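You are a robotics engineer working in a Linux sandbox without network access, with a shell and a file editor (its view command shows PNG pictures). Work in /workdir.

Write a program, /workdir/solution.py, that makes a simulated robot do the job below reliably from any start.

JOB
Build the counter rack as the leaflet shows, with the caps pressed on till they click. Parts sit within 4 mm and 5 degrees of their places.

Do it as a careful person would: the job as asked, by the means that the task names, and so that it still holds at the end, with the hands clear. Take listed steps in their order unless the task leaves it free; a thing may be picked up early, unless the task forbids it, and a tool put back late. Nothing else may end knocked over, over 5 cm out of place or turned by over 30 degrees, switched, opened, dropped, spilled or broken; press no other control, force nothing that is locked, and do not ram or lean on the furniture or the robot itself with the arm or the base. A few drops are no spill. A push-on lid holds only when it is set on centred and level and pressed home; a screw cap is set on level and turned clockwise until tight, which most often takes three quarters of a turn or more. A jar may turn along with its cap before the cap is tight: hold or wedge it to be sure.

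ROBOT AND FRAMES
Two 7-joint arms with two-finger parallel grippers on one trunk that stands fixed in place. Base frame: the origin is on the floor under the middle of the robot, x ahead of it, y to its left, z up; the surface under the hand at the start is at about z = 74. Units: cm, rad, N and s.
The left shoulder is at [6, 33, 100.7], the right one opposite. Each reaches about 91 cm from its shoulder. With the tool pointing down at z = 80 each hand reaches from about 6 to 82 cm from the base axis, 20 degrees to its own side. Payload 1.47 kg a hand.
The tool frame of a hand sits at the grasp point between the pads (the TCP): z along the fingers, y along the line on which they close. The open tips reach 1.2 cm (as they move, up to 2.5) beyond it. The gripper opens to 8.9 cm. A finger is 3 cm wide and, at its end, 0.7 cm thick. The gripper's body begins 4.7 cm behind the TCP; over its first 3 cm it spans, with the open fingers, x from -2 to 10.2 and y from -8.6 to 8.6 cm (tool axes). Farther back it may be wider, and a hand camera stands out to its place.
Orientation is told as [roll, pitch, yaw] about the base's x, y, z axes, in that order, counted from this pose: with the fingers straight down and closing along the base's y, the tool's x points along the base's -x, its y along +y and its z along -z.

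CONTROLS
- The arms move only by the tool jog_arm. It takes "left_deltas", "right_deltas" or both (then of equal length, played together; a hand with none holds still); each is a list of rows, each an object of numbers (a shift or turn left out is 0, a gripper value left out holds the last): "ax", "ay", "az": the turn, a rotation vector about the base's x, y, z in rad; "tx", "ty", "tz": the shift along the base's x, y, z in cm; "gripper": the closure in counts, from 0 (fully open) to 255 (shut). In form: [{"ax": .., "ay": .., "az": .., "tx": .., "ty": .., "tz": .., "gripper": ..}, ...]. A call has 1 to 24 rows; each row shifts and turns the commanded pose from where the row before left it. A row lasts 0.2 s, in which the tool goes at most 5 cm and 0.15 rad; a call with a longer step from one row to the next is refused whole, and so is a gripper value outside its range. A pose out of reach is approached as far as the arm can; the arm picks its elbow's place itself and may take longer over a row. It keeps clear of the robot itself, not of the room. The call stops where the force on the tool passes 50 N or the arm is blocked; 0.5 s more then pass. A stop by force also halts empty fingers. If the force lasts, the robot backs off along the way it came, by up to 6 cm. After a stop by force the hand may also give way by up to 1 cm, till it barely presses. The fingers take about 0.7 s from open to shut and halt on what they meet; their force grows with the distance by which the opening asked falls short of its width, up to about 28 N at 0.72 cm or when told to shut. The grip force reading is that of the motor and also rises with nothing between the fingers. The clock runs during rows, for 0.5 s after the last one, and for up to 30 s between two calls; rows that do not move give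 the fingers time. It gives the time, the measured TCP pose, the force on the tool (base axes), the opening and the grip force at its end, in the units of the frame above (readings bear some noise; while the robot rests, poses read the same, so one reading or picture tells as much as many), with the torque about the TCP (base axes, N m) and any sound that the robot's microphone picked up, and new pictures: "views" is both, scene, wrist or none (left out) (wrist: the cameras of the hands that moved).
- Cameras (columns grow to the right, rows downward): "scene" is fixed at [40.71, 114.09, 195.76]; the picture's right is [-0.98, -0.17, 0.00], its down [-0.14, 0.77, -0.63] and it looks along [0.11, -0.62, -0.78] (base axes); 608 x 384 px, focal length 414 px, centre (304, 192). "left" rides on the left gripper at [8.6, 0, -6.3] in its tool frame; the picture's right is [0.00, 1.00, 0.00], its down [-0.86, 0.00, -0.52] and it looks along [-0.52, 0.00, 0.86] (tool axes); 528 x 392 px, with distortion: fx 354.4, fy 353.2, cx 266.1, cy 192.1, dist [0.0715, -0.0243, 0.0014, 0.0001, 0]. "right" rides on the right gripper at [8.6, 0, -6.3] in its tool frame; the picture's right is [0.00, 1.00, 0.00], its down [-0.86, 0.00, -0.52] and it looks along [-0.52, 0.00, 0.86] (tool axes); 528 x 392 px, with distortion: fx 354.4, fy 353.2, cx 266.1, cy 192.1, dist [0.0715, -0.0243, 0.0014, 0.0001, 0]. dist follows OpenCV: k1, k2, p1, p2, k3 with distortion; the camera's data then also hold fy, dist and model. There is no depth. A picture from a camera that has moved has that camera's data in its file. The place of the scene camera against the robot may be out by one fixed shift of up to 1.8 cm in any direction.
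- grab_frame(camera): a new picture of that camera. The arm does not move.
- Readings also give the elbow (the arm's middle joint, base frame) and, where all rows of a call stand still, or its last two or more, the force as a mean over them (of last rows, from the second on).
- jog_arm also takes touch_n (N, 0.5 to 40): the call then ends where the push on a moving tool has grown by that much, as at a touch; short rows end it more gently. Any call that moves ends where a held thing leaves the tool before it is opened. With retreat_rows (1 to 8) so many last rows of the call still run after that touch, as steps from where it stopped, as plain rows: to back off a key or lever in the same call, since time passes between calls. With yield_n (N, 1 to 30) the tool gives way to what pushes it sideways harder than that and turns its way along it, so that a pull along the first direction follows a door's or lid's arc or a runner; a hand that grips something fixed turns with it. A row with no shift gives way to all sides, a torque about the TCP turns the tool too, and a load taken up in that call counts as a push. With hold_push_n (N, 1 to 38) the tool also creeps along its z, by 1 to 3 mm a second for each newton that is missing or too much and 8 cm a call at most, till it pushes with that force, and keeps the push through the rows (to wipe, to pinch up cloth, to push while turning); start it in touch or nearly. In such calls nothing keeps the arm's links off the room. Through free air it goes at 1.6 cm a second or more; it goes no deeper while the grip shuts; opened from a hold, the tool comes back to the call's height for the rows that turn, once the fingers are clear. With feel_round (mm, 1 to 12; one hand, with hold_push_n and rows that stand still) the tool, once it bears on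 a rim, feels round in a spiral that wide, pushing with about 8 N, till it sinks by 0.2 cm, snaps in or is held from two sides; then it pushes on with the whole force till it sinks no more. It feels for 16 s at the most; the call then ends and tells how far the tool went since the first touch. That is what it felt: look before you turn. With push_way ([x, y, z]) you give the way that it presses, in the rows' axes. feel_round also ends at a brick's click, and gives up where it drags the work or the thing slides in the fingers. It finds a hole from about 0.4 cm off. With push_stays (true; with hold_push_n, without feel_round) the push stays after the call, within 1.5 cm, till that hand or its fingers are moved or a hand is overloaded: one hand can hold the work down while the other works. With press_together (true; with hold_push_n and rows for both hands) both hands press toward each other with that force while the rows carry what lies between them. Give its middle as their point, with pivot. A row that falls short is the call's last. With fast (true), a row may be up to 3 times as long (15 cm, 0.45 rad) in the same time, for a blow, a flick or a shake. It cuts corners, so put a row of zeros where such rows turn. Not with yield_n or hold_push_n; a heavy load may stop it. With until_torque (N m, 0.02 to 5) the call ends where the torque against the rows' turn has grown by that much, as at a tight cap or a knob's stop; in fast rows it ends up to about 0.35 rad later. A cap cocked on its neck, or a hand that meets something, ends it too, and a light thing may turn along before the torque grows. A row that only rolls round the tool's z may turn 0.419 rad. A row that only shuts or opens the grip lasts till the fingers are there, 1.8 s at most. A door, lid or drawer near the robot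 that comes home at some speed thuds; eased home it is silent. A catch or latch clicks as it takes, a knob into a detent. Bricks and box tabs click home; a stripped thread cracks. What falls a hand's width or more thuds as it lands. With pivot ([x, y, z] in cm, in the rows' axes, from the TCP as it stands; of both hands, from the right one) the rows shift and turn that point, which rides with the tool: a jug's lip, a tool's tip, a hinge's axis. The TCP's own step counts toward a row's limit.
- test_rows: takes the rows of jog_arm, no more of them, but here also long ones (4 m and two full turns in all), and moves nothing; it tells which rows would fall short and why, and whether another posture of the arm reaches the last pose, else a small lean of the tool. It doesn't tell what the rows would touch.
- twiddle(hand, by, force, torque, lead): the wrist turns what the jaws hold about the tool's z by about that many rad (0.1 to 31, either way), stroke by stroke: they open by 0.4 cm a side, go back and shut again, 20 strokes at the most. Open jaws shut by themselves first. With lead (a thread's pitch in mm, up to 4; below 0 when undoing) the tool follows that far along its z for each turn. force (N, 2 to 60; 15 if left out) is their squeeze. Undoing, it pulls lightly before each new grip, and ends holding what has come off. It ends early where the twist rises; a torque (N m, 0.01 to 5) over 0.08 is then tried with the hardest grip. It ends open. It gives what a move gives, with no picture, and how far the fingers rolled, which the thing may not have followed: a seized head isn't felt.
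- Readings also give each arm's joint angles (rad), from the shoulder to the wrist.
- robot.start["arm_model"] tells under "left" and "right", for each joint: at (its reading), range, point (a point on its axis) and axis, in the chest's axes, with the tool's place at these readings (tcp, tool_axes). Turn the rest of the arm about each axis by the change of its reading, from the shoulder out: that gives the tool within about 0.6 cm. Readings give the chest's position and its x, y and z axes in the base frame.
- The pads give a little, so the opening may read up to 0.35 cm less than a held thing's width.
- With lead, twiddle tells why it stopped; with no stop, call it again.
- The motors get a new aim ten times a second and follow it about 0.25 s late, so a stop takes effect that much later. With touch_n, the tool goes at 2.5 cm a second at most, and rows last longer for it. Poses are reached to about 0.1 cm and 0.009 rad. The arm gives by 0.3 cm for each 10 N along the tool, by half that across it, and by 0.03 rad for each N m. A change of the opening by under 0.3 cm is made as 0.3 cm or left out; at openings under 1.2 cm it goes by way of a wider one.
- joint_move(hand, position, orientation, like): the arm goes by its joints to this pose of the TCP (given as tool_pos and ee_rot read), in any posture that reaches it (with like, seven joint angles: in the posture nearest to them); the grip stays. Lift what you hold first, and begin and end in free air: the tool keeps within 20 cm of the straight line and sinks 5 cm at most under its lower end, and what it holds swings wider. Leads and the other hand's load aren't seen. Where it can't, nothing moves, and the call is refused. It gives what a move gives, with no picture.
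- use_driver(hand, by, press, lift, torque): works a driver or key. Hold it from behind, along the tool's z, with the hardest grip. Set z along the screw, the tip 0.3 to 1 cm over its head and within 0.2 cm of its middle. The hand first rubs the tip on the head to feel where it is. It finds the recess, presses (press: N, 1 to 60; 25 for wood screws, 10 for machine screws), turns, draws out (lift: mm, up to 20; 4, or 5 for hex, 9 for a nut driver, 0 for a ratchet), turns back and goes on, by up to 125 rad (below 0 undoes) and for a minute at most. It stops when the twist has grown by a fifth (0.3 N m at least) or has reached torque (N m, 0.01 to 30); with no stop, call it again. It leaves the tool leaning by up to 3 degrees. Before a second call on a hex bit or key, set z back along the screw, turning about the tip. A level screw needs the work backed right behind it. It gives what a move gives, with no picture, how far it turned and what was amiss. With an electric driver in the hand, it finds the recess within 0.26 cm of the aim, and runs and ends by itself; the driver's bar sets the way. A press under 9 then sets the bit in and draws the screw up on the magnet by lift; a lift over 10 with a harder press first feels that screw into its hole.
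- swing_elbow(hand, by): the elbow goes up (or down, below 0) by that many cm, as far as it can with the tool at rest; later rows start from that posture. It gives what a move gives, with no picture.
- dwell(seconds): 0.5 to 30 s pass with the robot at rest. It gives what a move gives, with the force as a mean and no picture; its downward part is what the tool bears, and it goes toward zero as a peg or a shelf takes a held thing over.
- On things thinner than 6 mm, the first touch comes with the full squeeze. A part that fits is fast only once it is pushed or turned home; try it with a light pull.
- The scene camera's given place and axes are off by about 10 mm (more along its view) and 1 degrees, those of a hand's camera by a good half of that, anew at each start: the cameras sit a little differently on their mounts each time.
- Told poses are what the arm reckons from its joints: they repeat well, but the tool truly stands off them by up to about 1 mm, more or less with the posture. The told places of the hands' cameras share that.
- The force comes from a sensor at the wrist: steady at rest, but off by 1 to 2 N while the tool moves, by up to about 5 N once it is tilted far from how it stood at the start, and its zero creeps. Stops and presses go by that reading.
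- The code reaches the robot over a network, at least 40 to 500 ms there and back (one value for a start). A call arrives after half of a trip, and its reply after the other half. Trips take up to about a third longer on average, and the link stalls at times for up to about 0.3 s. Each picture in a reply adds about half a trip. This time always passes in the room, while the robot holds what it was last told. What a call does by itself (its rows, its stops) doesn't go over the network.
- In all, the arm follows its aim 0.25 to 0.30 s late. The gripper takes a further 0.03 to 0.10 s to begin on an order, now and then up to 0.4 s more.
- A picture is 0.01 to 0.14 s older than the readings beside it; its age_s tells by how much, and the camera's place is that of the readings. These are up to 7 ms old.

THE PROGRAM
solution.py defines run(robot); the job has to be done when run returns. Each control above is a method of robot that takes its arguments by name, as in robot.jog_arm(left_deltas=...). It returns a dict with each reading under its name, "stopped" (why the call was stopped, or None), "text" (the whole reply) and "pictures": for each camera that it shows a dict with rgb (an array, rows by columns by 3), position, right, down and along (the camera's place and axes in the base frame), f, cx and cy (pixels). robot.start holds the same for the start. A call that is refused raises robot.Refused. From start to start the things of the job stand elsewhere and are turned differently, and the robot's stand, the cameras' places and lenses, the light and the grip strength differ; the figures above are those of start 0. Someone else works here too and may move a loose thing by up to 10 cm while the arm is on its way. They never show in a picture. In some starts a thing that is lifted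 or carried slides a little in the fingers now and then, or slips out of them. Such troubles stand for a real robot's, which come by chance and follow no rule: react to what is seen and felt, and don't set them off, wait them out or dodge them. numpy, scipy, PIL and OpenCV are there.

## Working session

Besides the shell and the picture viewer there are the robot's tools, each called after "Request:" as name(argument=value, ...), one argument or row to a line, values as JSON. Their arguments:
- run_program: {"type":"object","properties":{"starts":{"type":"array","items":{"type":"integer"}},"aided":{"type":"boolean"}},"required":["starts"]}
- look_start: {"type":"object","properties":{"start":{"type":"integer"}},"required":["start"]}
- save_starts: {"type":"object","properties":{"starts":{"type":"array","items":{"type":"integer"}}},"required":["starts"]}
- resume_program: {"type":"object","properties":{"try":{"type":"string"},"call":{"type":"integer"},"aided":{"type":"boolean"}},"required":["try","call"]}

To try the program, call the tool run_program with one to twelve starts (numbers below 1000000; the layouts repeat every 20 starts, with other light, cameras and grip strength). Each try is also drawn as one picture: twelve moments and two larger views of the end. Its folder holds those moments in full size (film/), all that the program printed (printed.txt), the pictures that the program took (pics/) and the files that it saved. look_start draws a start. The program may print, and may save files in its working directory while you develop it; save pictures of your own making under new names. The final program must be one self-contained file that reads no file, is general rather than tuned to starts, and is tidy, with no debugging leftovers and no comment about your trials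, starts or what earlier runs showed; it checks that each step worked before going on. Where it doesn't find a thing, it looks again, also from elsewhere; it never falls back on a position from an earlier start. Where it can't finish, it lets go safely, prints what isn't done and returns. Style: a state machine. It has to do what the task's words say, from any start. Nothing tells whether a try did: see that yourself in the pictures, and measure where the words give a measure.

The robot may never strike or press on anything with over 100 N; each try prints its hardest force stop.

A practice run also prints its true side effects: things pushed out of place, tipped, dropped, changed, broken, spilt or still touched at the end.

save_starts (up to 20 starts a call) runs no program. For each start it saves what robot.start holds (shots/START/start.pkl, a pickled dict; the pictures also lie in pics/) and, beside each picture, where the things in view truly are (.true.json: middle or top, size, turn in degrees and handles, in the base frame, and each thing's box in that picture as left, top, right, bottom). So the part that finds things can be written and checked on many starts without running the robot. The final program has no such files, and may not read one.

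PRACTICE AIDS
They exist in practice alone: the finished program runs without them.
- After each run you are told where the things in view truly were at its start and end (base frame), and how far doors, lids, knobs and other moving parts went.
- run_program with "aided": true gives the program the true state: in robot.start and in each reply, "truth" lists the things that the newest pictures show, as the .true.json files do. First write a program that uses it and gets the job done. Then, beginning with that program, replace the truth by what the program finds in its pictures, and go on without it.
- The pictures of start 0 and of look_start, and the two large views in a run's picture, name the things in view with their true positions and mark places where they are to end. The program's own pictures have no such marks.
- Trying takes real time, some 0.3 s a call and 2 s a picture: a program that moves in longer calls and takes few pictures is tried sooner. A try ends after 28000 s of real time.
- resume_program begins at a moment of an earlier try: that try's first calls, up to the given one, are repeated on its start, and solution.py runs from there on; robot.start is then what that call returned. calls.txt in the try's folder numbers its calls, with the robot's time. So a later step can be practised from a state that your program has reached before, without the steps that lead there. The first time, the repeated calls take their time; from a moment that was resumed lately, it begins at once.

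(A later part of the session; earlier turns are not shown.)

```bash
cd /workdir && cat dev/sl && cat dev/log.py | head -120
```

```text
#!/bin/bash
# short log: sl RUN FROM TO [width] [regex to leave out]
awk -v a=$2 -v b=$3 '{n=substr($1,2)+0; if(n>=a&&n<=b)print}' /workdir/runs/$1/log.txt | grep -v "\] ROUTE\|\] CHOOSE\|\] PICK\|\] INSERT\|\] RECOVER\|\] HAND_OVER\|\] SET_DOWN" | grep -v -E "${5:-zzzz}" | sed -e 's/  */ /g' -e 's/\[ /[/g' -e 's/-0\.\([] ]\)/0\1/g' -e 's/0\.\([] ]\)/0\1/g' -e 's/ \]/]/g' -e 's/\([[ -]\)0\./\1./g' -e 's/ 0 0 0\]/]/' -e 's/^\[\([0-9]*\) [0-9]*s\]/\1/' | cut -c1-${4:-190}
# ---- development logging (not part of the final program)
import pickle as _pk, time as _tm, functools as _ft, os as _os
np.set_printoptions(precision=2, suppress=True, linewidth=200)
_LOG = None
_MOVES = open("moves.pkl", "wb")
_NOW = {"t": 0.0, "n": 0}
def _log(*a):
    global _LOG
    _LOG = _LOG or open("log.txt", "w")
    print(f"[{_NOW['n']} {_NOW['t']:.0f}s]", *a, file=_LOG, flush=True)
_call = Cell.call
def _logged_call(self, control, **kw):
    real = self.robot
    class Spy:
        Refused = real.Refused
        def __getattr__(s, name):
            def f(**k):
                if name == "joint_move":
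                    arm = self.arms[k["hand"] == "right"]
                    mv = dict(n=_NOW["n"] + 1, h=k["hand"], q0=arm.joints, like=np.array(k["like"]), other=arm.other.joints, load=arm.load and (arm.load.shape.name, arm.grip),
                              opening=(arm.opening, arm.other.opening), t0=_NOW["t"], cpu=_tm.process_time() - _NOW.get("cpu", 0), parts=[(q.shape.name, q.frame) for q in self.parts])
                try: r = getattr(real, name)(**k)
                except real.Refused as e:
                    if name == "joint_move": _pk.dump(dict(mv, q1=None, text=str(e)), _MOVES); _MOVES.flush()
                    _log("    REFUSED", name, str(e)[:90]); raise
                _NOW["cpu"] = _tm.process_time()
                if name == "joint_move":
                    q1 = np.array(r[k["hand"] + "_joint angles"])
                    _pk.dump(dict(mv, q1=q1, t1=r["t"], text=r["text"]), _MOVES); _MOVES.flush()
                    if np.abs(q1 - mv["like"]).max() > 0.25: _log("    OTHER POSTURE", mv["q0"], mv["like"], q1)
                _NOW["n"] += 1
                _NOW["t"] = r.get("t", _NOW["t"]); _NOW["last"] = r
                if name == "grab_frame": _NOW["pic"] = r
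                else:
                    h = k.get("hand") or ("left" if "left_deltas" in k else "right")
                    rows = k.get(h + "_deltas", [])
                    tot = np.array([sum(x.get(q, 0) for x in rows) for q in ROW_KEYS])
                    extra = [l for l in r["text"].split("\n") if not l.startswith(("left_", "right_", "chest", "t:", "stopped")) and "joints allow" not in l]
                    what = "G%d" % rows[0]["gripper"] if rows and "gripper" in rows[0] else "push%g" % k["hold_push_n"] if "hold_push_n" in k else tot if rows else ""
                    _log("   ", "jog" if rows else "move", h[0].upper(), what, "->", np.array(r[h + "_tool_pos"]), "F", np.array(r[h + "_contact_force"]), "op", r[h + "_opening"], "STOP " + str(r["stopped"])[:(28 if "changed by" in str(r["stopped"]) else 300)] if r["stopped"] else "", "|".join(extra)[:400])
                return r
            return f
    self.robot = Spy()
    try: return _call(self, control, **kw)
    finally: self.robot = real
Cell.call = _logged_call
def _beliefs(cell):
    return dict(parts=[(q.shape.name, q.frame, q.done) for q in cell.parts],
                arms={a.name: dict(tool=a.tool, opening=a.opening, joints=a.joints, grip=a.grip, load=cell.parts.index(a.load) if a.load else None,
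                                   pinch=a.pinch, way_back=a.way_back, error=a.camera.error, tone=a.camera.table_tone) for a in cell.arms})
_look = Arm.look
def _logged_look(self):
    v = _look(self)
    r = _NOW["pic"]; p = dict(r["pictures"][self.name])
    _os.makedirs("rec", exist_ok=True)
    v.number = _NOW["n"]
    _pk.dump(dict(h=self.name, pic=p, blockers=v.blockers, truth=r.get("truth"), error=self.camera.error, tone=self.camera.table_tone, **_beliefs(self.cell)), open(f"rec/{_NOW['n']}.pkl", "wb"))
    _NOW.setdefault("truths", []).append(r.get("truth") or []); del _NOW["truths"][:-3]
    return v
Arm.look = _logged_look
_NAMES = {"rack upright": UPRIGHT, "rack beam": BEAM, "rack deck": DECK, "upright cap": CAP, "rack plinth": PLINTH}
def _err(part):
    T = [t for ts in _NOW.get("truths", [])[::-1] for t in ts if _NAMES.get(t["name"]) is part.shape]
    if not T: return ""
    c = apply(part.frame, part.shape.bounds.mean(1))
    t = min(T, key=lambda t: round(norm(c - t["centre"]) / 1.5))
    return f"err {c - t['centre']} tilt {math.acos(min(1, abs(part.frame[2, 2]))) / DEG:.1f}/{t['tilt']}"
def _delta(a, b):
    s, w = difference(a, b); return f"{s} {(w / DEG).round(1)}"
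def _wrap(name, before=None, after=None):
    f = globals()[name]
    @_ft.wraps(f)
    def g(*a, **k):
        memo = before(*a, **k) if before else None
        r = f(*a, **k)
        if after: after(memo, r, *a, **k)
        return r
    globals()[name] = g
def _nums(views): return [v.number for v in views]
_wrap("best_fit", after=lambda m, r, *a, **k: _NOW.update(fit=r))
_wrap("refit", after=lambda m, r, cell, part, views, *a: r.support > 0.33 or _log("  faint", part.shape.name, part.centre, _nums(views), "sup %.2f n %d" % r[1:3], "GONE" * int(is_gone(r))))
_wrap("right_way_up", after=lambda m, r, views, shape, frame, b: r is frame or _log("  cap flipped", apply(r, CAP.middle), _nums(views), r[2, :3]))
_wrap("press_home", lambda place, p: _log("  press", p.arm.name, place.name, place.part.centre, "cost %.1f" % p.cost, "z", p.offset[:3, 2], "lean %.0f" % (math.asin(p.offset[2, 0]) / DEG)))
_wrap("sight_rack", after=lambda m, r, cell, views, wanted: len(wanted) == 1 and _log("  rack", wanted[0].centre, _err(wanted[0])))
_wrap("sight_loose", lambda arm, part: part.frame, lambda m, r, arm, part: _log("  loose", part.shape.name, _delta(m, part.frame), "sup %.2f n %d" % _NOW["fit"][1:3], _err(part)))
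_wrap("sight_load", lambda arm, v, o: arm.load.frame, lambda m, r, arm, v, o: _log("  load", _nums(v), o.number, _delta(m, arm.load.frame), "sup %.2f n %d" % _NOW["fit"][1:3]))
_wrap("sight_work", lambda arm, *a: arm.load.frame, lambda m, r, arm, pts, bearers=(), *a: _log("  work", _delta(m, arm.load.frame), _err(arm.load), *[_err(b) for b in bearers[:1]]))
_wrap("sight_seated", after=lambda m, r, cell, place, views: _log("  seated", _nums(views), _delta(place.goal(), place.part.frame), "misfit %.2f" % r, _err(place.part)))
_wrap("take_up", lambda p: _log("  pick", p.arm.name, p.part.shape.name, p.part.centre, "cost %.1f" % p.cost, "at", p.tool[:3, 3], "z", p.tool[:3, 2], "y", p.tool[:3, 1], p.width))
_wrap("hand_over", lambda g, tool, w, q: _log("  handover from", g.name, "at", tool[:3, 3], "z", tool[:3, 2], "y", tool[:3, 1]))
_wrap("put_in", lambda arm, place, plan, **k: _log("  put", arm.name, place.name, place.goal()[:3, 3], "cost %.1f drop %.1f" % (plan.cost, plan.drop), "z", (place.goal() @ plan.symmetry @ inverse(arm.grip))[:3, 2]))
_wrap("carry_out", lambda n: _log("  nudge", n.skill.__name__, n.arm.name, n.part.shape.name, n.part.centre, "cost %.1f" % n.cost, "from", n.path[1][:3, 3], "to", n.path[-2][:3, 3], "z", n.path[1][:3, 2]))
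_wrap("take_stock", lambda cell, *a: list(cell.parts), lambda m, r, cell, views, *a: _log("  stock", _nums(views)[::len(views) - 1], *[f"{p.shape.name[0]}{p.centre.round(1)}{'' if p.frame[2, 2] > .99 else p.frame[2, :3].round(1)}" for p in cell.parts if p not in m]))
for _c in (Placing, Plugging, SettingDown):
    def _mk(f):
        def g(self):
            h = self.height; r = f(self); _log("  settle", bool(r), "height %.2f -> %.2f" % (h, self.height), "to end", _delta(self.part.frame, self.end)); return r
        return g
    _c.settle = _mk(_c.settle)
for _s in State:
    if _s is not State.END:
        def _mk(f, nm):
            def g(self):
                _log(nm, "cpu %.0f" % _tm.process_time()); _NOW["job"] = self
                _os.makedirs("snap", exist_ok=True)
                if not _os.path.exists(f"snap/{_NOW['n']}.pkl"):
                    _pk.dump(dict(places=[self.cell.parts.index(p.part) if p.part else None for p in self.places], lost=[(q.shape.name, q.frame, self.cell.parts.index(q) if q in self.cell.parts else None) for q in self.lost],
                                  unsure=self.unsure, clearing=self.clearing, **_beliefs(self.cell)), open(f"snap/{_NOW['n']}.pkl", "wb"))
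                try: return f(self)
                except (Setback, Lost) as e:
                    _log("!!", nm, e, "sup %.2f n %d" % tuple(_NOW.get("fit", [0, 0, 0])[1:3])); raise
            return g
        setattr(Job, _s.name.lower(), _mk(getattr(Job, _s.name.lower()), _s.name))
```

View /workdir/runs/028_start123/film.png

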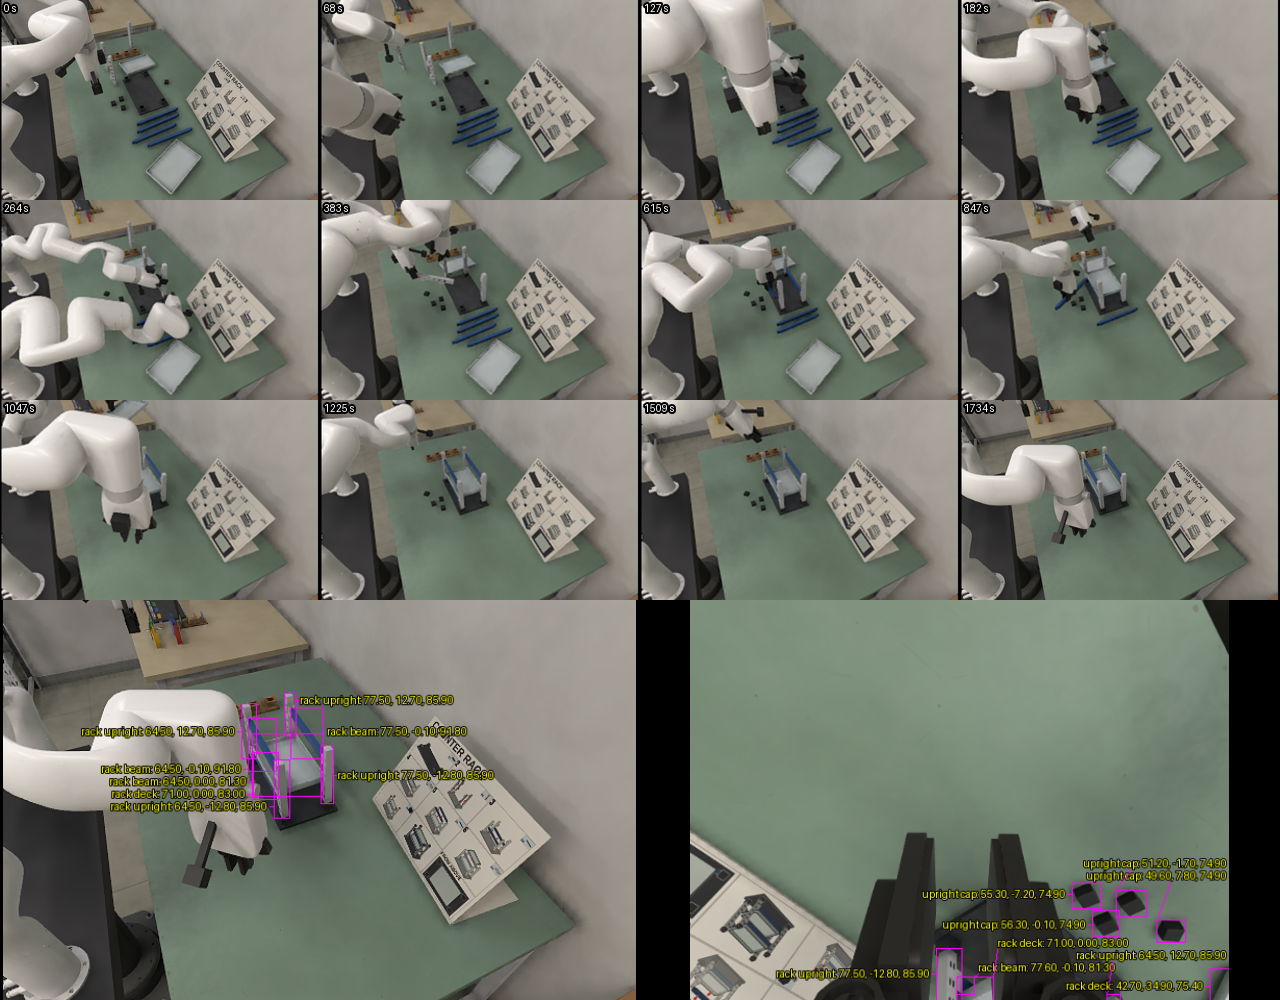

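```bash
cd /workdir && grep -an "pick left deck\|pick right deck\|!!" runs/028_start123/log.txt | head -12 | cut -c1-220; echo; grep -an "pick left deck\|pick right deck\|!!" runs/028_start114/log.txt | head -30 | cut -c1-220
```

```text
453:[416 723s]   pick right deck [ 65.77 -49.98  75.4 ] cost 3.8 at [-0.37  7.05  4.32] z [ 0.17 -0.   -0.98] y [-0. -1. -0.] 0.3
639:[588 1015s]   pick left deck [76.42 26.63 75.4 ] cost 7.7 at [2.   7.05 3.7 ] z [-0.  0. -1.] y [-0. -1. -0.] 0.3
679:[627 1070s] !! INSERT the deck is not to be seen in the fingers sup 0.25 n 219
704:[650 1104s] !! SET_DOWN the deck is not to be seen in the fingers sup 0.18 n 203
726:[670 1136s] !! SET_DOWN the deck is not to be seen in the fingers sup 0.20 n 170
753:[698 1174s] !! INSERT the deck is not to be seen in the fingers sup 0.25 n 161
771:[714 1200s] !! SET_DOWN the deck is not to be seen in the fingers sup 0.28 n 114
782:[723 1220s] !! SET_DOWN the deck is not to be seen in the fingers sup 0.19 n 176
813:[756 1272s] !! SET_DOWN the deck is not to be seen in the fingers sup 0.24 n 86
824:[765 1288s] !! SET_DOWN the deck is not to be seen in the fingers sup 0.27 n 126
840:[779 1312s] !! INSERT the deck is not to be seen in the fingers sup 0.24 n 127
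866:[807 1348s] !! INSERT the deck is not to be seen in the fingers sup 0.27 n 140

321:[295 509s]   pick right deck [ 70.71 -48.57  75.4 ] cost 4.0 at [0.37 7.05 4.32] z [-0.17  0.   -0.98] y [0. 1. 0.] 0.3
476:[439 760s]   pick left deck [62.66 28.02 75.4 ] cost 5.1 at [0.   7.05 4.35] z [-0.  0. -1.] y [0. 1. 0.] 0.3
505:[465 798s] !! INSERT the deck has slid in the fingers sup 0.36 n 193
522:[478 820s] !! SET_DOWN the deck has slid in the fingers sup 0.35 n 227
552:[500 852s] !! SET_DOWN the deck is not to be seen in the fingers sup 0.32 n 130
586:[536 902s] !! SET_DOWN the deck is not to be seen in the fingers sup 0.19 n 151
601:[536 902s] !! SET_DOWN joint_move was refused: it found no way there; nothing moved sup 0.19 n 151
622:[541 918s] !! SET_DOWN the deck is not to be seen in the fingers sup 0.13 n 145
658:[576 968s] !! SET_DOWN the deck is not to be seen in the fingers sup 0.26 n 169
670:[586 983s] !! SET_DOWN the deck is not to be seen in the fingers sup 0.30 n 169
687:[601 1005s] !! SET_DOWN the deck is not to be seen in the fingers sup 0.20 n 183
738:[646 1069s] !! SET_DOWN the deck is not to be seen in the fingers sup 0.31 n 132
754:[660 1090s] !! SET_DOWN the deck is not to be seen in the fingers sup 0.21 n 167
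762:[666 1103s] !! SET_DOWN the deck is not to be seen in the fingers sup 0.25 n 164
767:[668 1107s] !! SURVEY the deck slipped out of the fingers sup 0.25 n 164
805:[713 1167s] !! SURVEY not yet found: cap sup 0.38 n 100
826:[742 1224s] !! SURVEY not yet found: cap sup 0.22 n 103
857:[778 1283s]   pick left deck [46.37 -0.8  75.4 ] cost 4.6 at [2.   7.05 4.  ] z [-0.  0. -1.] y [-0. -1. -0.] 0.3
864:[784 1305s] !! PICK the left hand touched something on its way to the deck sup 0.39 n 62
870:[786 1309s]   pick left deck [46.56 -0.75 75.4 ] cost 4.0 at [0.31 7.05 3.97] z [-0.17  0.   -0.98] y [0. 1. 0.] 0.3
877:[792 1322s] !! PICK the left hand touched something on its way to the deck sup 0.37 n 88
883:[794 1326s]   pick left deck [46.49 -0.72 75.4 ] cost 3.1 at [0.   7.05 4.  ] z [-0.  0. -1.] y [0. 1. 0.] 0.3
889:[799 1333s] !! PICK the left hand touched something on its way to the deck sup 0.45 n 91
913:[830 1377s] !! SURVEY not yet found: cap sup 0.25 n 96
933:[858 1426s] !! SURVEY not yet found: cap sup 0.34 n 73
956:[887 1474s]   pick right deck [46.16 -0.81 75.4 ] cost 4.2 at [0.   7.05 4.  ] z [-0.  0. -1.] y [-0. -1. -0.] 0.3
962:[892 1493s] !! PICK the right hand touched something on its way to the deck sup 0.40 n 58
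993:[931 1546s] !! SURVEY not yet found: cap sup 0.40 n 32
1016:[962 1596s] !! SURVEY not yet found: cap sup 0.42 n 19
```

```bash
cd /workdir && cat dev/src/70_sight.py dev/src/72_skills.py
```

```text
# --------------------------------------------------------------------------------------
# Looking over the whole table
# --------------------------------------------------------------------------------------

STATIONS = np.array([((32, 10, 128), (60, 6, 78)), ((62, 12, 126), (66, -4, 78)), ((42, 26, 134), (46, 22, 78)),
                     ((68, 26, 128), (68, 40, 78)), ((54, 66, 126), (64, 36, 78)), ((30, 44, 130), (60, 46, 78))], float)
INVENTORY = {DECK: 2, BEAM: 4, HOLDER: 1, LEAFLET: 1, UPRIGHT: 4, CAP: 4}
LEDGES = {UPRIGHT: [POST_HEIGHT], BEAM: [BEAM_TOP], DECK: [RIB + 0.3, DECK_TOP]}
LOOKING_OPENING = 1.5


def clear_the_view(arm):
    if abs(arm.opening - LOOKING_OPENING) > 0.4:
        arm.set_opening(LOOKING_OPENING)


def tour(cell, stray):
    """Pictures of the table from high over it, each hand on its own side, up to so far off the stations."""
    views = []
    for arm in cell.free_arms:
        clear_the_view(arm)
        for eye, target in STATIONS * (1, arm.side, 1):
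            eye = eye + stray * cell.random.uniform((-1, -1, -0.5), (1, 1, 0.2))
            if go_to_best(arm, viewing_tools(eye, target, 12)):
                views.append(arm.look())
    return views


def eyes_round(cell, target, distances, elevations, count):
    """Camera places on all sides of a point."""
    azimuth, elevation, distance = cell.random.uniform(*zip((0, 360), elevations, distances), (count, 3)).T
    return target + distance[:, None] * (heading(azimuth * DEG) * np.cos(elevation * DEG)[:, None] + np.outer(np.sin(elevation * DEG), Z))


def share_in_sight(eyes, points, blockers):
    """For each camera place, the share of the points that nothing hides."""
    hidden = np.zeros((len(points), len(eyes)), bool)
    for frame, boxes in blockers:
        back = inverse(frame)
        hidden |= [pierces(point, apply(back, eyes), boxes) for point in apply(back, points)]
    return 1 - hidden.mean(0)


def look_round(cell, target, count, elevations=(45, 85)):
    """Pictures of one spot from several sides."""
    views = []
    for arm in itertools.islice(itertools.cycle(cell.free_arms), count):
        eyes = eyes_round(cell, target, (30, 42), elevations, 80)
        costs = 6 * (1 - share_in_sight(eyes, target + 6 * CORNERS[1::2] * (1, 1, 0.2), cell.blockers()))
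        for view in views:
            costs += 6 * ramp(norm(eyes - view.frame[:3, 3]), 22.0, 5.0)
        if go_to_best(arm, viewing_tools(eyes, target, 4), np.repeat(costs, 4)):
            clear_the_view(arm)
            views.append(arm.look())
    return views


def refit(cell, part, views, freedom=any_way(0.05, 0.004)):
    """A fit close to the part's frame that leaves out what only just shows behind other parts."""
    return fit_pose(views, part.shape, part.frame, freedom, [(frame, grown(boxes, 0.25)) for frame, boxes in cell.blockers(part)], (4, 2))


def is_gone(fit):
    """Whether the pictures show the part's place without it; the less they show, the worse the fit has to be."""
    return (0.3 - fit.support) * math.sqrt(fit.count) > 0.6


def find_plinth(cell, views):
    """The plinth's frame; the cameras' mountings are set right on it."""
    guesses = usual_guesses(Chart(views), PLINTH)
    if guesses:
        frame = max(guesses, key=lambda guess: guess[0])[1][0]
        plinth = Part(PLINTH, fit_pose(views, PLINTH, frame, on_table(1.0, 0.05), reaches=(14, 8)).frame)
        errors = [arm.camera.error for arm in cell.arms]
        calibrate(views, [plinth], [], (26, 20, 16, 12, 8, 5, 3, 2))
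        if fit_pose(views, PLINTH, plinth.frame, on_table(0.1, 0.01), reaches=(2,)).support > 0.8 * GOOD_SUPPORT:
            return plinth.frame
        for arm, error in zip(cell.arms, errors):
            arm.camera.error = error
    raise Setback("the plinth is not to be seen")


def still_there(cell, part, views):
    """Refits a loose part; false if the pictures show its place without it."""
    fit = refit(cell, part, views, on_table(0.3, 0.03) if part.level else any_way(0.2, 0.02))
    if fit.support > NEW_SUPPORT:
        part.frame = fit.frame
    return not is_gone(fit)


def missing(cell, shape):
    return INVENTORY[shape] - sum(part.shape is shape for part in cell.parts)


def take_stock(cell, views, hints=()):
    """Adds the parts that the pictures show and that were not known yet; hints are parts where they may be."""
    chart = Chart(views, tall=[part for part in cell.rack if part.shape is UPRIGHT])
    shelves = {round(part.frame[2, 3] + ledge) for part in cell.rack for ledge in LEDGES.get(part.shape, ())}
    for shape in INVENTORY:
        if missing(cell, shape):
            frames = [hint.frame for hint in hints if hint.shape is shape]
            cell.parts += find(chart, shape, missing(cell, shape), cell.parts, frames, shelves)
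            if shape in (BEAM, CAP):
                calibrate(views, [part for part in cell.parts if part.level and part.shape not in (LEAFLET, HOLDER)],
                          cell.parts, (4, 2))


# --------------------------------------------------------------------------------------
# Looking at the work
# --------------------------------------------------------------------------------------

CLOSE_REACHES = (16, 6, 2)
LOOKOUT_DIP = 10 * DEG


def share_in_picture(tools, points):
    """For each tool pose, the share of the points that its camera shows clear of the fingers."""
    cameras = tools @ CAMERA
    across, down, depth = np.moveaxis((points - cameras[:, None, :3, 3]) @ cameras[:, :3, :3], -1, 0)
    return ((np.abs(across) < 0.66 * depth) & (np.abs(down + LOOKOUT_DIP * depth) < 0.32 * depth)).mean(1)


def watch(worker, part, points, coming=()):
    """Yields pictures of these points of a part, taken by the free hand, each across the line of sight of the last.

    The free hand keeps out of the postures that the worker is coming to.
    """
    cell, observer, target = worker.cell, worker.other, points.mean(0)
    blockers = [*cell.blockers(part), *cell.robot_blockers(observer)[1:]]
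    distances = 0.9 * norm(points - target).max() + np.array([18.0, 32.0])
    eye = apply(observer.tool, CAMERA[:3, 3])
    seen = share_in_sight(eye[None], points, blockers) * share_in_picture(observer.tool[None], points)
    if seen[0] > 0.6 and norm(eye - target) < distances[1] + 4.0 and observer.opening < 2 * LOOKING_OPENING:
        yield observer.look()
    else:
        eye = apply(worker.tool, CAMERA[:3, 3])
    while True:
        eyes = eyes_round(cell, target, distances, (28 if part.shape is DECK else 10, 70), 600)
        eyes = eyes[norm(eyes - observer.kinematics.shoulder) < 76]
        end_on = ((unit(eyes - target) @ (points - target).T) ** 2).sum(1) / ((points - target) ** 2).sum()
        costs = (10 * (1 - share_in_sight(eyes, points, blockers)) + 0.1 * norm(eyes - target) + 8 * end_on
                 + 8 * (unit(eyes - target) @ unit(eye - target)) ** 2)
        for batch in np.array_split(np.argsort(costs), 3):
            tools = viewing_tools(eyes[batch], target, 6, LOOKOUT_DIP)
            if go_to_best(observer, tools, np.repeat(costs[batch], 6) + 10 * (1 - share_in_picture(tools, points)), coming):
                break
        else:
            return
        clear_the_view(observer)
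        eye = apply(observer.tool, CAMERA[:3, 3])
        yield observer.look()


def slid(shape, frame, step):
    """The frame and, if the shape is long and thin, that frame slid along its length in such steps."""
    along = frame[:3, np.argmax(np.diff(shape.bounds))]
    distances = np.arange(step, 6.5, step) if shape in (UPRIGHT, BEAM) else ()
    return [frame] + [shifted(frame, sign * distance * along) for distance in distances for sign in (-1, 1)]


def sight_loose(arm, part):
    """Refits a part that lies before the hand."""
    standing = part.shape is UPRIGHT and abs(part.frame[2, 2]) > 0.5
    freedom = on_table(0.5, 0.06) if part.level else any_way(0.25, 0.02)
    views, blockers = [arm.look()], arm.cell.blockers(part)
    frames = [part.frame] if standing else slid(part.shape, part.frame, 1.5)
    fit = best_fit(views, part.shape, frames, freedom, blockers, CLOSE_REACHES, margin=0.3)
    if fit.support < GOOD_SUPPORT:
        raise Lost(part, "is no longer where it was")
    part.frame = right_way_up(views, part.shape, fit.frame, blockers)


def is_askew(arm):
    """Whether the load is held by its edges and not by two faces; a deck, whether by its whole height and not by a wall."""
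    return arm.opening > 1.5 if arm.load.shape is DECK else np.abs(arm.grip[1, :3]).max() < math.cos(9 * DEG)


def play_in_hand(arm):
    """How the load may be off in the fingers: it slides and swivels between the pads, and a thin wall sags."""
    sag, swivel = {DECK: (0.05, 0.06), CAP: (0.005, 0.008)}.get(arm.load.shape, (0.015, 0.06))
    freedom = np.kron(np.eye(2), arm.tool[:3, :3]) @ np.diag([0.35, 0.2, 0.35, sag, swivel, sag])
    if is_askew(arm):
        freedom = np.column_stack([freedom, np.r_[0, 0, 0, 0.15 * arm.load.frame[:3, 2]]])
    return Unknown([arm.load], freedom, apply(arm.tool, (tip_reach(arm.opening) - 1.0) * Z))


def slipped(arm, centre):
    """Frames to which the load may have slipped between the pads. A deck that sags prises them apart."""
    frame, axes = arm.load.frame, arm.tool[:3, :3]
    if arm.load.shape is DECK and not is_askew(arm):
        inward = axes[:, 1] * np.sign((arm.load.centre - centre) @ axes[:, 1])
        sag, hinge = math.asin(frame[:3, 2] @ inward), unit(cross(frame[:3, 2], inward))
        slips = [turned(frame, (angle * DEG - sag) * hinge, centre) for angle in np.arange(0, max(200 * (arm.opening - 0.33), 1), 7)[:5]]
    else:
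        slips = [shifted(frame, 1.2 * axes @ way) for way in (0 * X, X, -X, Z, -Z)]
    return [turned(slip, angle * DEG * axes[:, 1], centre) for slip in slips for angle in range(-64, 65, 8)]


def play_of_rack(cell):
    """How the rack may be off: as a whole on the table, each upright about its foot, and each other part."""
    plinth, *others = cell.rack
    return [Unknown(cell.rack, on_table(0.2, 0.006), plinth.centre)] + [
        Unknown([part], np.diag([0, 0, 0, 0.012, 0.012, 0.02])[:, 3:], part.frame[:3, 3]) if part.shape is UPRIGHT
        else Unknown([part], any_way(0.08, 0.02 if part.shape is CAP else 0.005), part.centre) for part in others]


def sight_rack(cell, views, wanted):
    """Refits the rack, and tells which of the wanted parts are gone from it."""
    adjust(views, play_of_rack(cell), cell.parts, (12, 6), wobble=0.1)
    return [part for part in wanted if is_gone(refit(cell, part, views))]


def sight_load(arm, views, own_view):
    """Finds how the load sits in the fingers: much as it did, or else slid and swivelled further."""
    (part,), freedom, centre = play_in_hand(arm)
    blockers = arm.cell.blockers(part)

    def search(frames, more_views=(), margin=0.35):
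        return best_fit([*views, *more_views], part.shape, frames, freedom, blockers, CLOSE_REACHES, centre, margin)

    fit = search(slid(part.shape, part.frame, 0.9))
    if fit.support < SURE_SUPPORT or part.shape is DECK:
        fit = search([fit.frame, *slipped(arm, centre)])
        fit = search(slid(part.shape, fit.frame, 0.9))
    if fit.support < GOOD_SUPPORT:
        raise Setback(f"the {part.shape.name} is not to be seen in the fingers")
    if part.shape is UPRIGHT:
        fit = search([fit.frame @ alike for alike in UPRIGHT.alike], [own_view], margin=0.55)
    arm.hold(part, fit.frame)


def sight_work(arm, points, bearers=(), coming=()):
    """Refits the load together with the parts that are to bear it; tells whether the free hand had a view."""
    cell, views = arm.cell, list(itertools.islice(watch(arm, arm.load, points, coming), 2))
    if views:
        own_view = arm.look()
        if bearers and (gone := sight_rack(cell, views, [cell.rack[0], *bearers])):
            raise Lost(gone[0], "is no longer where it was")
        sight_load(arm, views, own_view)
        adjust([*views, own_view], [play_in_hand(arm), *(play_of_rack(cell) if bearers else ())], cell.parts, (8, 4, 2), wobble=0.15)
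        arm.hold(arm.load, arm.load.frame)
    return bool(views)


def sight_seated(cell, place, views):
    """How far the part in a place is off its seat, by these pictures."""
    part = place.part
    part.frame = place.goal()
    adjust(views, [Unknown([part], any_way(0.3, 0.03), part.centre), *play_of_rack(cell)], cell.parts, (10, 5, 2), wobble=0.15)
    part.frame = place.confined(part.frame)
    return place.misfit(part.frame, place.goal()) if refit(cell, part, views).support > GOOD_SUPPORT else np.inf
# --------------------------------------------------------------------------------------
# Skills: taking up, handing over, putting in place
# --------------------------------------------------------------------------------------

SEATED = 0.4
PRESS_FORCES = (24.0, 30.0)


def widest_opening(space, tool, width):
    """The widest opening that the hand has room for on its way to the grasp."""
    tools = np.array([backed(tool, distance) for distance in np.linspace(0, HOVER, 7)])
    openings = width + np.array([3.6, 2.8, 2.0, 1.5, FINGER_ROOM, 0.7])
    gaps = np.array([space.hand_gaps(tools, hand_solid(width + 0.7, opening)).min() for opening in openings])
    return openings[np.argmax(gaps >= min(0.5, max(gaps[-2], min(gaps[-1], 0.1)) - 0.01))]


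def open_hand(arm, room):
    """Lets go. An upright's pockets could catch on the fingers as they leave, so these open as wide as they can."""
    if arm.load.shape is UPRIGHT:
        room = max(room, widest_opening(arm.cell.space(arm, [arm.load]), arm.aim, arm.opening) - arm.opening)
    arm.let_go(room)


def pinched_frame(arm, part):
    """Where the part is once the fingers have centred it; the opening tells whether they have turned it too."""
    tool = inverse(part.frame) @ arm.tool
    spins = np.arange(-45, 46, 3) * DEG if part.shape in (UPRIGHT, CAP) and abs(tool[2, 1]) < 0.1 else np.zeros(1)
    turned_tools = pose(rotation=turn(np.outer(spins, Z))) @ tool
    widths = np.abs(turned_tools[:, :3, 1]) @ np.diff(part.shape.hull[0])[:, 0]
    return arm.tool @ inverse(turned_tools[np.argmin(np.abs(widths - arm.opening) + 0.3 * np.abs(spins))])


def grasp(arm, part, tool, width):
    """Moves in from the hover and shuts the fingers on the part."""
    opening, aim = arm.opening, part.frame @ tool
    if arm.advance(backed(aim, 0.6 * HOVER)):
        arm.advance(aim)
    if norm((arm.tool - aim)[:3, 3]) > 0.45:
        raise Setback(f"the {arm.name} hand touched something on its way to the {part.shape.name}")
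    arm.set_opening(0.0)
    narrowest = min(width, np.diff(part.shape.hull[0]).min() if part.shape is not CAP else CAP_WIDTH)
    if not max(0.4 * narrowest, narrowest - 0.45) < arm.opening < width + 0.5:
        arm.set_opening(opening)
        raise Setback(f"the {arm.name} hand did not get hold of the {part.shape.name}")
    arm.hold(part, pinched_frame(arm, part))


def take_up(pick):
    _, arm, part, tool, width, joints = pick
    aim = part.frame @ tool
    go_to_start(arm, postures_along(arm, joints, [aim, raised(aim, LIFT)]))
    arm.set_opening(widest_opening(arm.cell.space(arm), aim, width))
    sight_loose(arm, part)
    if norm((part.frame @ tool - aim)[:3, 3]) > 1.0:
        raise Lost(part, "has been shifted")
    grasp(arm, part, tool, width)
    arm.way_back = [raised(arm.aim, LIFT)]
    arm.withdraw()


def hand_over(giver, tool, width, postures):
    taker, part = giver.other, giver.load
    go_to_start(giver, [postures[0]])
    aim = part.frame @ tool
    sight_work(giver, apply(part.frame, part.shape.corners[:8]))
    if is_astray(aim, part.frame @ tool):
        raise Setback(f"the {part.shape.name} has slid in the fingers")
    taker.set_opening(width + 2.0)
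    taker.travel(postures[1])
    grasp(taker, part, tool, width)
    taker.way_back = []
    giver.way_back = [backed(giver.aim, HOVER)]
    open_hand(giver, 2.0)
    giver.withdraw()


def is_astray(planned, needed):
    """Whether the tool would have to leave its planned pose by so much that the plan no longer holds."""
    shift, spin = difference(planned, needed)
    return norm(shift) > 2.0 or norm(spin) > 10 * DEG


class Placing:
    """Puts an arm's load into a place in the rack, while the other hand watches."""

    def __init__(self, arm, place, plan):
        self.arm, self.place, self.drop, self.part = arm, place, plan.drop, arm.load
        arm.hold(self.part, self.part.frame @ inverse(plan.symmetry))
        self.planned = [self.carrying(step.frame) for step in self.way]
        seated = self.carrying(self.end)
        self.postures = postures_along(arm, plan.joints, [*self.planned[1:], seated, *way_out(place, seated)])

    @property
    def way(self):
        return self.place.way_in(self.place.goal())

    @property
    def end(self):
        """The frame in which the load is to be let go."""
        return raised(self.place.goal(), self.drop)

    @property
    def height(self):
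        return self.part.frame[2, 3] - self.end[2, 3]

    @property
    def points(self):
        return apply(self.part.frame, self.place.key_points())

    def carrying(self, frame):
        """The tool pose that brings the load to a frame."""
        return frame @ inverse(self.arm.grip)

    def run(self, wary):
        self.bring_in(wary)
        if not self.seat():
            raise Setback(f"the {self.place.name} does not go in")
        self.release()
        self.check()
        self.arm.withdraw()

    def look(self):
        if not sight_work(self.arm, self.points, [bearer.part for bearer in self.place.bearers], self.postures):
            raise Setback(f"the {self.arm.other.name} hand has no view of the {self.place.name}")
        self.arm.hold(self.part, self.place.confined(self.part.frame))

    def line_up(self, number):
        """Brings the load to this step of its way by sight; a large correction is looked at again."""
        for _ in range(3):
            self.look()
            aim = self.way[number].frame
            if is_astray(self.planned[number], self.carrying(aim)):
                raise Setback(f"the {self.part.shape.name} has slid in the fingers")
            off = self.place.misfit(self.part.frame, aim)
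            if self.arm.jog(self.carrying(aim)) and off < 0.8:
                return
        raise Setback(f"the {self.place.name} does not line up")

    def bring_in(self, wary):
        go_to_start(self.arm, self.postures)
        for number, step in enumerate(self.way):
            if number and not self.arm.advance(self.carrying(self.way[number].frame)):
                raise Setback(f"the {self.place.name} touched something on its way in")
            if step.look or wary and not number:
                self.line_up(number)

    def seat(self):
        """Lowers the load; if it catches on the way, lifts it and lines it up anew. Tells whether it is in."""
        arm = self.arm
        for _ in range(3):
            arm.way_back.append(arm.aim)
            arm.jog(self.carrying(raised(self.end, 0.0 if self.drop else -0.3)), step=0.3)
            if self.settle():
                return True
            arm.jog(arm.way_back.pop(), touch=15.0)
            self.line_up(-1)
        return False

    def settle(self):
        """Tells whether the lowered load is in. A long part can swivel unfelt, so it is looked at."""
        self.look()
        return self.place.misfit(self.part.frame, self.end) < SEATED + 0.05

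    def release(self):
        arm = self.arm
        arm.way_back = way_out(self.place, arm.aim)[::-1]
        open_hand(arm, FINGER_ROOM)
        self.place.fill(self.part)
        arm.jog(arm.way_back.pop(), touch=15.0)

    def check(self):
        """Makes sure that the part has stayed in its seat; before it is given up, it is looked at from another side."""
        views = [self.arm.look()]
        for view in itertools.islice(watch(self.arm, self.part, self.points, self.postures), 2):
            views.append(view)
            if sight_seated(self.arm.cell, self.place, views) < SEATED:
                self.place.fill(self.part)
                return
        self.place.vacate()
        raise Lost(self.part, f"does not sit right as the {self.place.name}")


class Plugging(Placing):
    """A part that catches on the rim of its seat is felt into it."""

    loose_height = SEATED

    def settle(self):
        if self.height > self.loose_height:
            self.arm.press_down(12.0, feel_round=4)
        return self.height < self.loose_height


class Capping(Plugging):
    """A cap is only set on, as it would slide in the fingers before it clicks."""

    loose_height = CAP_DEPTH / 2

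    def seat(self):
        """A cap that will not go on at all is taken to be upside down."""
        seated = super().seat()
        if not seated:
            self.arm.hold(self.part, self.part.frame @ CAP_FLIP)
        return seated


class SettingDown(Placing):
    """Sets the load down on a free spot of the table."""

    def look(self):
        sight_work(self.arm, self.points, (), self.postures)

    def settle(self):
        return self.height < 2 * SEATED

    def check(self):
        if not self.part.level:
            raise Lost(self.part, "has been set down aslant")
        sight_loose(self.arm, self.part)


def put_in(arm, place, plan, wary=False):
    way = SettingDown if isinstance(place, Spot) else {UPRIGHT: Plugging, CAP: Capping}.get(place.shape, Placing)
    way(arm, place, plan).run(wary)


def press_home(place, press):
    """Presses on a cap with the shut finger tips until it clicks."""
    _, arm, offset, joints = press
    cap = place.part
    go_to_start(arm, postures_along(arm, joints, [shifted(offset, cap.frame[:3, 3])]))
    arm.set_opening(0.0)
    if sight_rack(arm.cell, [arm.look()], [cap]):
        raise Lost(cap, "is no longer on its upright")
    bearing = shifted(offset, cap.frame[:3, 3])
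    if not arm.advance(raised(bearing, 1.2)) or arm.advance(raised(bearing, -0.8)):
        raise Lost(cap, "was not felt where it was seen")
    for force in PRESS_FORCES:
        arm.press_down(force)
        if arm.cell.click_heard:
            place.clicked, arm.cell.click_heard = True, False
            return arm.withdraw()
    raise Setback(f"the {place.name} has not clicked")
```

```bash
cd /workdir && dev/sl 028_start123 586 700 200 | head -110; cat tmp/v2.py
```

```text
586 move L -> [46.93 -.2 104.41] F [-.4 -.8 -.3] op 1.51 
587 seated [584, 587] [.08 0 .06] [-.1 -1.6 .1] misfit .12 
588 jog R [.11 .02 4.58] -> [64.5 -.31 101.72] F [-.7 -.6 .7] op 2.52 
588 pick left deck [76.42 26.63 75.4] cost 7.7 at [2. 7.05 3.7] z [0 0 -1.] y [0 -1. 0] .3
589 move L -> [50.05 12.69 117.2] F [0 -1.1 -.4] op 1.51 
590 move L -> [64.25 21.88 117.97] F [-.1 -.9 -.4] op 1.51 
591 move L -> [69.65 28.68 115.41] F [0 -.6 -.7] op 1.51 
592 move L -> [71.68 32.25 113.72] F [-.7 -.5 -.4] op 1.51 
593 move L -> [73.1 35.75 111.56] F [0 -.6 -.3] op 1.51 
594 move L -> [76.69 34.73 99.06] F [.3 -.9 -.4] op 1.51 
595 move L -> [77.57 33.91 85.94] F [-.7 -.1 -.2] op 1.51 
596 jog L G143 -> [77.56 33.85 85.72] F [.2 -.5 -.5] op 3.92 
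597 loose deck [-.11 -.06 0] [0 0 .1] sup .69 n 103 
598 jog L [-.12 -.06 -3.2] -> [77.52 33.8 82.46] F [-.1 -.8 -.7] op 3.92 
599 jog L [0 0 -4.8] -> [77.47 33.83 77.73] F [-.2 -.6 -.4] op 3.92 
600 jog L G255 -> [77.49 33.79 77.74] F [.2 -.4 -.3] op .29 
601 jog L [0 0 4.5] -> [77.44 33.8 82.24] F [-.1 -.5 -2.8] op .32 
601 put left upper deck [70.96 -.08 92.13] cost 2.2 drop .0 z [0 0 -1.]
602 move R -> [65.29 -5.1 103.84] F [-.7 -1. 1.3] op 2.52 
603 move R -> [65.91 -11.1 106.54] F [-1.4 -.8 1.1] op 2.52 
604 move R -> [65.75 -17.86 109.42] F [-1.4 -.8 1.3] op 2.52 
605 move R -> [64.68 -25.24 112.34] F [-1.2 -.3 .8] op 2.52 
606 move R -> [48.39 -54.84 118.51] F [-1.1 -.5 .9] op 2.52 
607 move L -> [77.07 39.23 96.27] F [.1 -.7 -1.4] op .32 
608 move L -> [74.26 35.07 103.61] F [0 -.7 -2.4] op .32 
609 move L -> [70.42 31.52 110.11] F [-.1 -.6 -3.1] op .32 
610 move L -> [65.33 28.34 116.59] F [0 -.2 -2.4] op .32 
611 move L -> [59.3 25.84 122.3] F [.1 -.7 -2.] op .32 
612 move L -> [60.77 23.13 120.36] F [.1 -.3 -2.] op .32 
613 move L -> [61.98 20.37 118.22] F [-.2 -.7 -2.9] op .32 
614 move L -> [62.86 17.44 116.12] F [-.2 -.5 -2.8] op .32 
615 move L -> [63.62 14.44 114.05] F [-.5 -1. -2.1] op .32 
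616 move L -> [64.06 11.37 111.62] F [0 -1. -3.1] op .32 
617 move L -> [64.29 8.23 109.55] F [-.3 -.9 -2.7] op .32 
618 move L -> [64.15 5.05 107.36] F [-.1 -.9 -3.] op .32 
619 move L -> [63.91 1.97 105.] F [-.7 0 -1.7] op .32 
620 move R -> [59.19 -35.89 116.24] F [-.7 -.8 .9] op 2.52 
621 move R -> [57.86 -13.16 118.51] F [-.8 -1. 1.] op 2.52 
622 jog R G212 -> [57.87 -13.17 118.51] F [-.9 -1.2 .8] op 1.51 
624 move R -> [50.42 -10.37 107.76] F [-.7 -.8 1.3] op 1.51 
625 move R -> [45.64 .14 111.41] F [-.8 -1.1 .9] op 1.51 
627 !! INSERT the deck is not to be seen in the fingers sup .25 n 219
627 put left table [47.77 -26.63 74.] cost 1.1 drop .0 z [0 0 -1.]
628 move R -> [51.43 -34.75 109.1] F [-1.1 -1. .9] op 1.51 
629 move R -> [41.8 -49.41 110.36] F [-1. -.6 .9] op 1.51 
630 move L -> [55.67 -7.18 106.79] F [-.4 -1.1 -3.3] op .32 
631 move L -> [45.7 -14.25 108.22] F [-.2 0 -2.8] op .32 
632 move L -> [43.13 -20.97 83.79] F [.3 -.5 -2.6] op .32 
633 move R -> [53.39 -29.96 102.36] F [-.8 -.6 1.1] op 1.51 
635 move R -> [49.41 -37.91 111.] F [-.9 -.7 .8] op 1.51 
636 move R -> [44.5 -30.98 113.68] F [-.9 -.6 .7] op 1.51 
637 move R -> [41.87 -28.61 115.26] F [-.7 0 .6] op 1.51 
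638 move R -> [39.28 -26.91 117.15] F [-.8 -.3 .6] op 1.51 
639 move R -> [36.69 -25.62 119.06] F [-.6 -.4 .6] op 1.51 
640 move R -> [34.16 -24.87 121.21] F [-1.1 -.6 .7] op 1.51 
641 move R -> [31.89 -24.48 123.42] F [-1.1 -.8 .8] op 1.51 
642 move R -> [29.62 -24.49 125.82] F [-.7 -.6 .9] op 1.51 
643 move R -> [27.78 -21.77 122.52] F [-.9 -1.1 .9] op 1.51 
644 move R -> [25.73 -19.46 119.02] F [-.8 -1. .9] op 1.51 
645 move R -> [23.64 -17.85 115.58] F [-1. -1. 1.] op 1.51 
646 move R -> [21.7 -16.65 112.03] F [-.7 -.9 1.3] op 1.51 
647 move R -> [22.38 -13.07 105.02] F [-.6 -1. 1.3] op 1.51 
648 move R -> [22.24 -11.64 97.49] F [-1. -.8 1.2] op 1.51 
650 !! SET_DOWN the deck is not to be seen in the fingers sup .18 n 203
650 put left table [44.15 -25.62 74.] cost 1.1 drop .0 z [0 0 -1.]
651 move R -> [22.03 -15.04 103.02] F [-.6 -.8 1.1] op 1.51 
652 move R -> [21.47 -19.52 107.32] F [-.7 -.3 .9] op 1.51 
653 move R -> [21.75 -19.38 113.47] F [-1.1 -1.1 1.2] op 1.51 
654 move R -> [22.51 -20.64 119.24] F [-.8 -.9 1.6] op 1.51 
655 move R -> [23.37 -22.79 124.35] F [-1.1 -.6 .9] op 1.51 
656 move R -> [23.98 -25.94 128.66] F [-1. -.6 1.] op 1.51 
657 move R -> [26.82 -25.7 126.88] F [-1. -.7 .8] op 1.51 
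658 move R -> [29.58 -25.98 125.27] F [-.9 -.8 1.2] op 1.51 
659 move R -> [32.3 -26.68 123.54] F [-.9 -.4 1.] op 1.51 
660 move R -> [34.95 -27.68 122.13] F [-.9 -.3 .8] op 1.51 
661 move R -> [37.63 -29.28 120.82] F [-1.1 -.7 1.] op 1.51 
662 move R -> [40.14 -31.38 119.73] F [-1.2 -.6 1.] op 1.51 
663 move R -> [44.68 -37.27 118.06] F [-.7 -.8 .4] op 1.51 
664 move R -> [48.79 -42.56 109.49] F [-1.1 -.5 1.1] op 1.51 
665 move L -> [37.09 -23.72 83.88] F [-.1 -.4 -2.8] op .32 
666 move R -> [51.27 -26.17 102.42] F [-.8 -.9 1.1] op 1.51 
668 move R -> [30.1 -47.1 98.72] F [-.6 -.7 .9] op 1.51 
670 !! SET_DOWN the deck is not to be seen in the fingers sup .20 n 170
670 SURVEY cpu 152
671 move L -> [36.28 -14.08 109.07] F [-.6 -.9 -2.4] op .32 
672 move L -> [45.61 43.83 116.85] F [-.2 -.9 -3.4] op .32 
673 move R -> [30.12 -47.03 114.71] F [-1. -.8 .8] op 1.51 
674 move R -> [41.67 -52.31 112.97] F [-1.1 -.6 1.] op 1.51 
675 move R -> [29.11 -8.81 118.29] F [-1.2 -.8 1.1] op 1.51 
677 move R -> [56.66 -4.78 112.93] F [-1.1 -.6 1.2] op 1.51 
679 move R -> [43.48 -16.19 125.55] F [-1.1 -.5 1.2] op 1.51 
681 move R -> [63.76 -23.7 120.46] F [-1.1 -.8 1.1] op 1.51 
683 move R -> [54.72 -63.32 117.11] F [-1.2 -1.1 .8] op 1.51 
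685 move R -> [43.45 -57.32 119.32] F [-.8 -.8 .6] op 1.51 
686 move R -> [32.82 -50.06 118.8] F [-1. -.9 1.1] op 1.51 
687 stock [676, 687]
687 put left upper deck [71.06 -.06 92.15] cost 2.3 drop .0 z [0 0 -1.]
688 move L -> [59.88 21.73 117.66] F [-.1 -.7 -2.8] op .32 
689 move L -> [63.14 10.52 112.06] F [-.1 -.7 -2.8] op .32 
690 move L -> [63.73 5.8 108.68] F [.1 -.5 -2.7] op .32 
691 move L -> [63.89 1.96 104.89] F [.1 -.9 -2.8] op .32 
692 move R -> [61.39 -12.24 119.17] F [-.9 -.9 .7] op 1.51 
694 move R -> [45.95 -13.22 131.49] F [-.8 -1. 1.] op 1.51 
695 move R -> [44.77 -6.44 124.31] F [-.9 -.9 1.] op 1.51 
696 move R -> [43.46 -1.86 115.88] F [-.4 -.9 1.] op 1.51 
698 faint beam [77.54 -.14 91.79] [693, 697] sup .00 n 0 
698 !! INSERT the deck is not to be seen in the fingers sup .25 n 161
698 put left table [43.86 29.35 74.] cost 1.5 drop .0 z [0 0 -1.]
699 move L -> [64.21 3.3 105.35] F [.2 -.8 -3.1] op .32 
700 move L -> [64.44 4.69 105.99] F [-.1 -.8 -2.6] op .32 
import sys; sys.path.insert(0,'/workdir/dev')
from common import *
ims=[]
for a in sys.argv[2:]:
    run,ns=a.split(':')
    for n in ns.split(','):
        r=Rec(run,int(n)); ims.append(overlay(r.view,r.parts,k=float(sys.argv[1].split('x')[0]),gamma=.7))
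sheet('a',ims,int(sys.argv[1].split('x')[1]))
```

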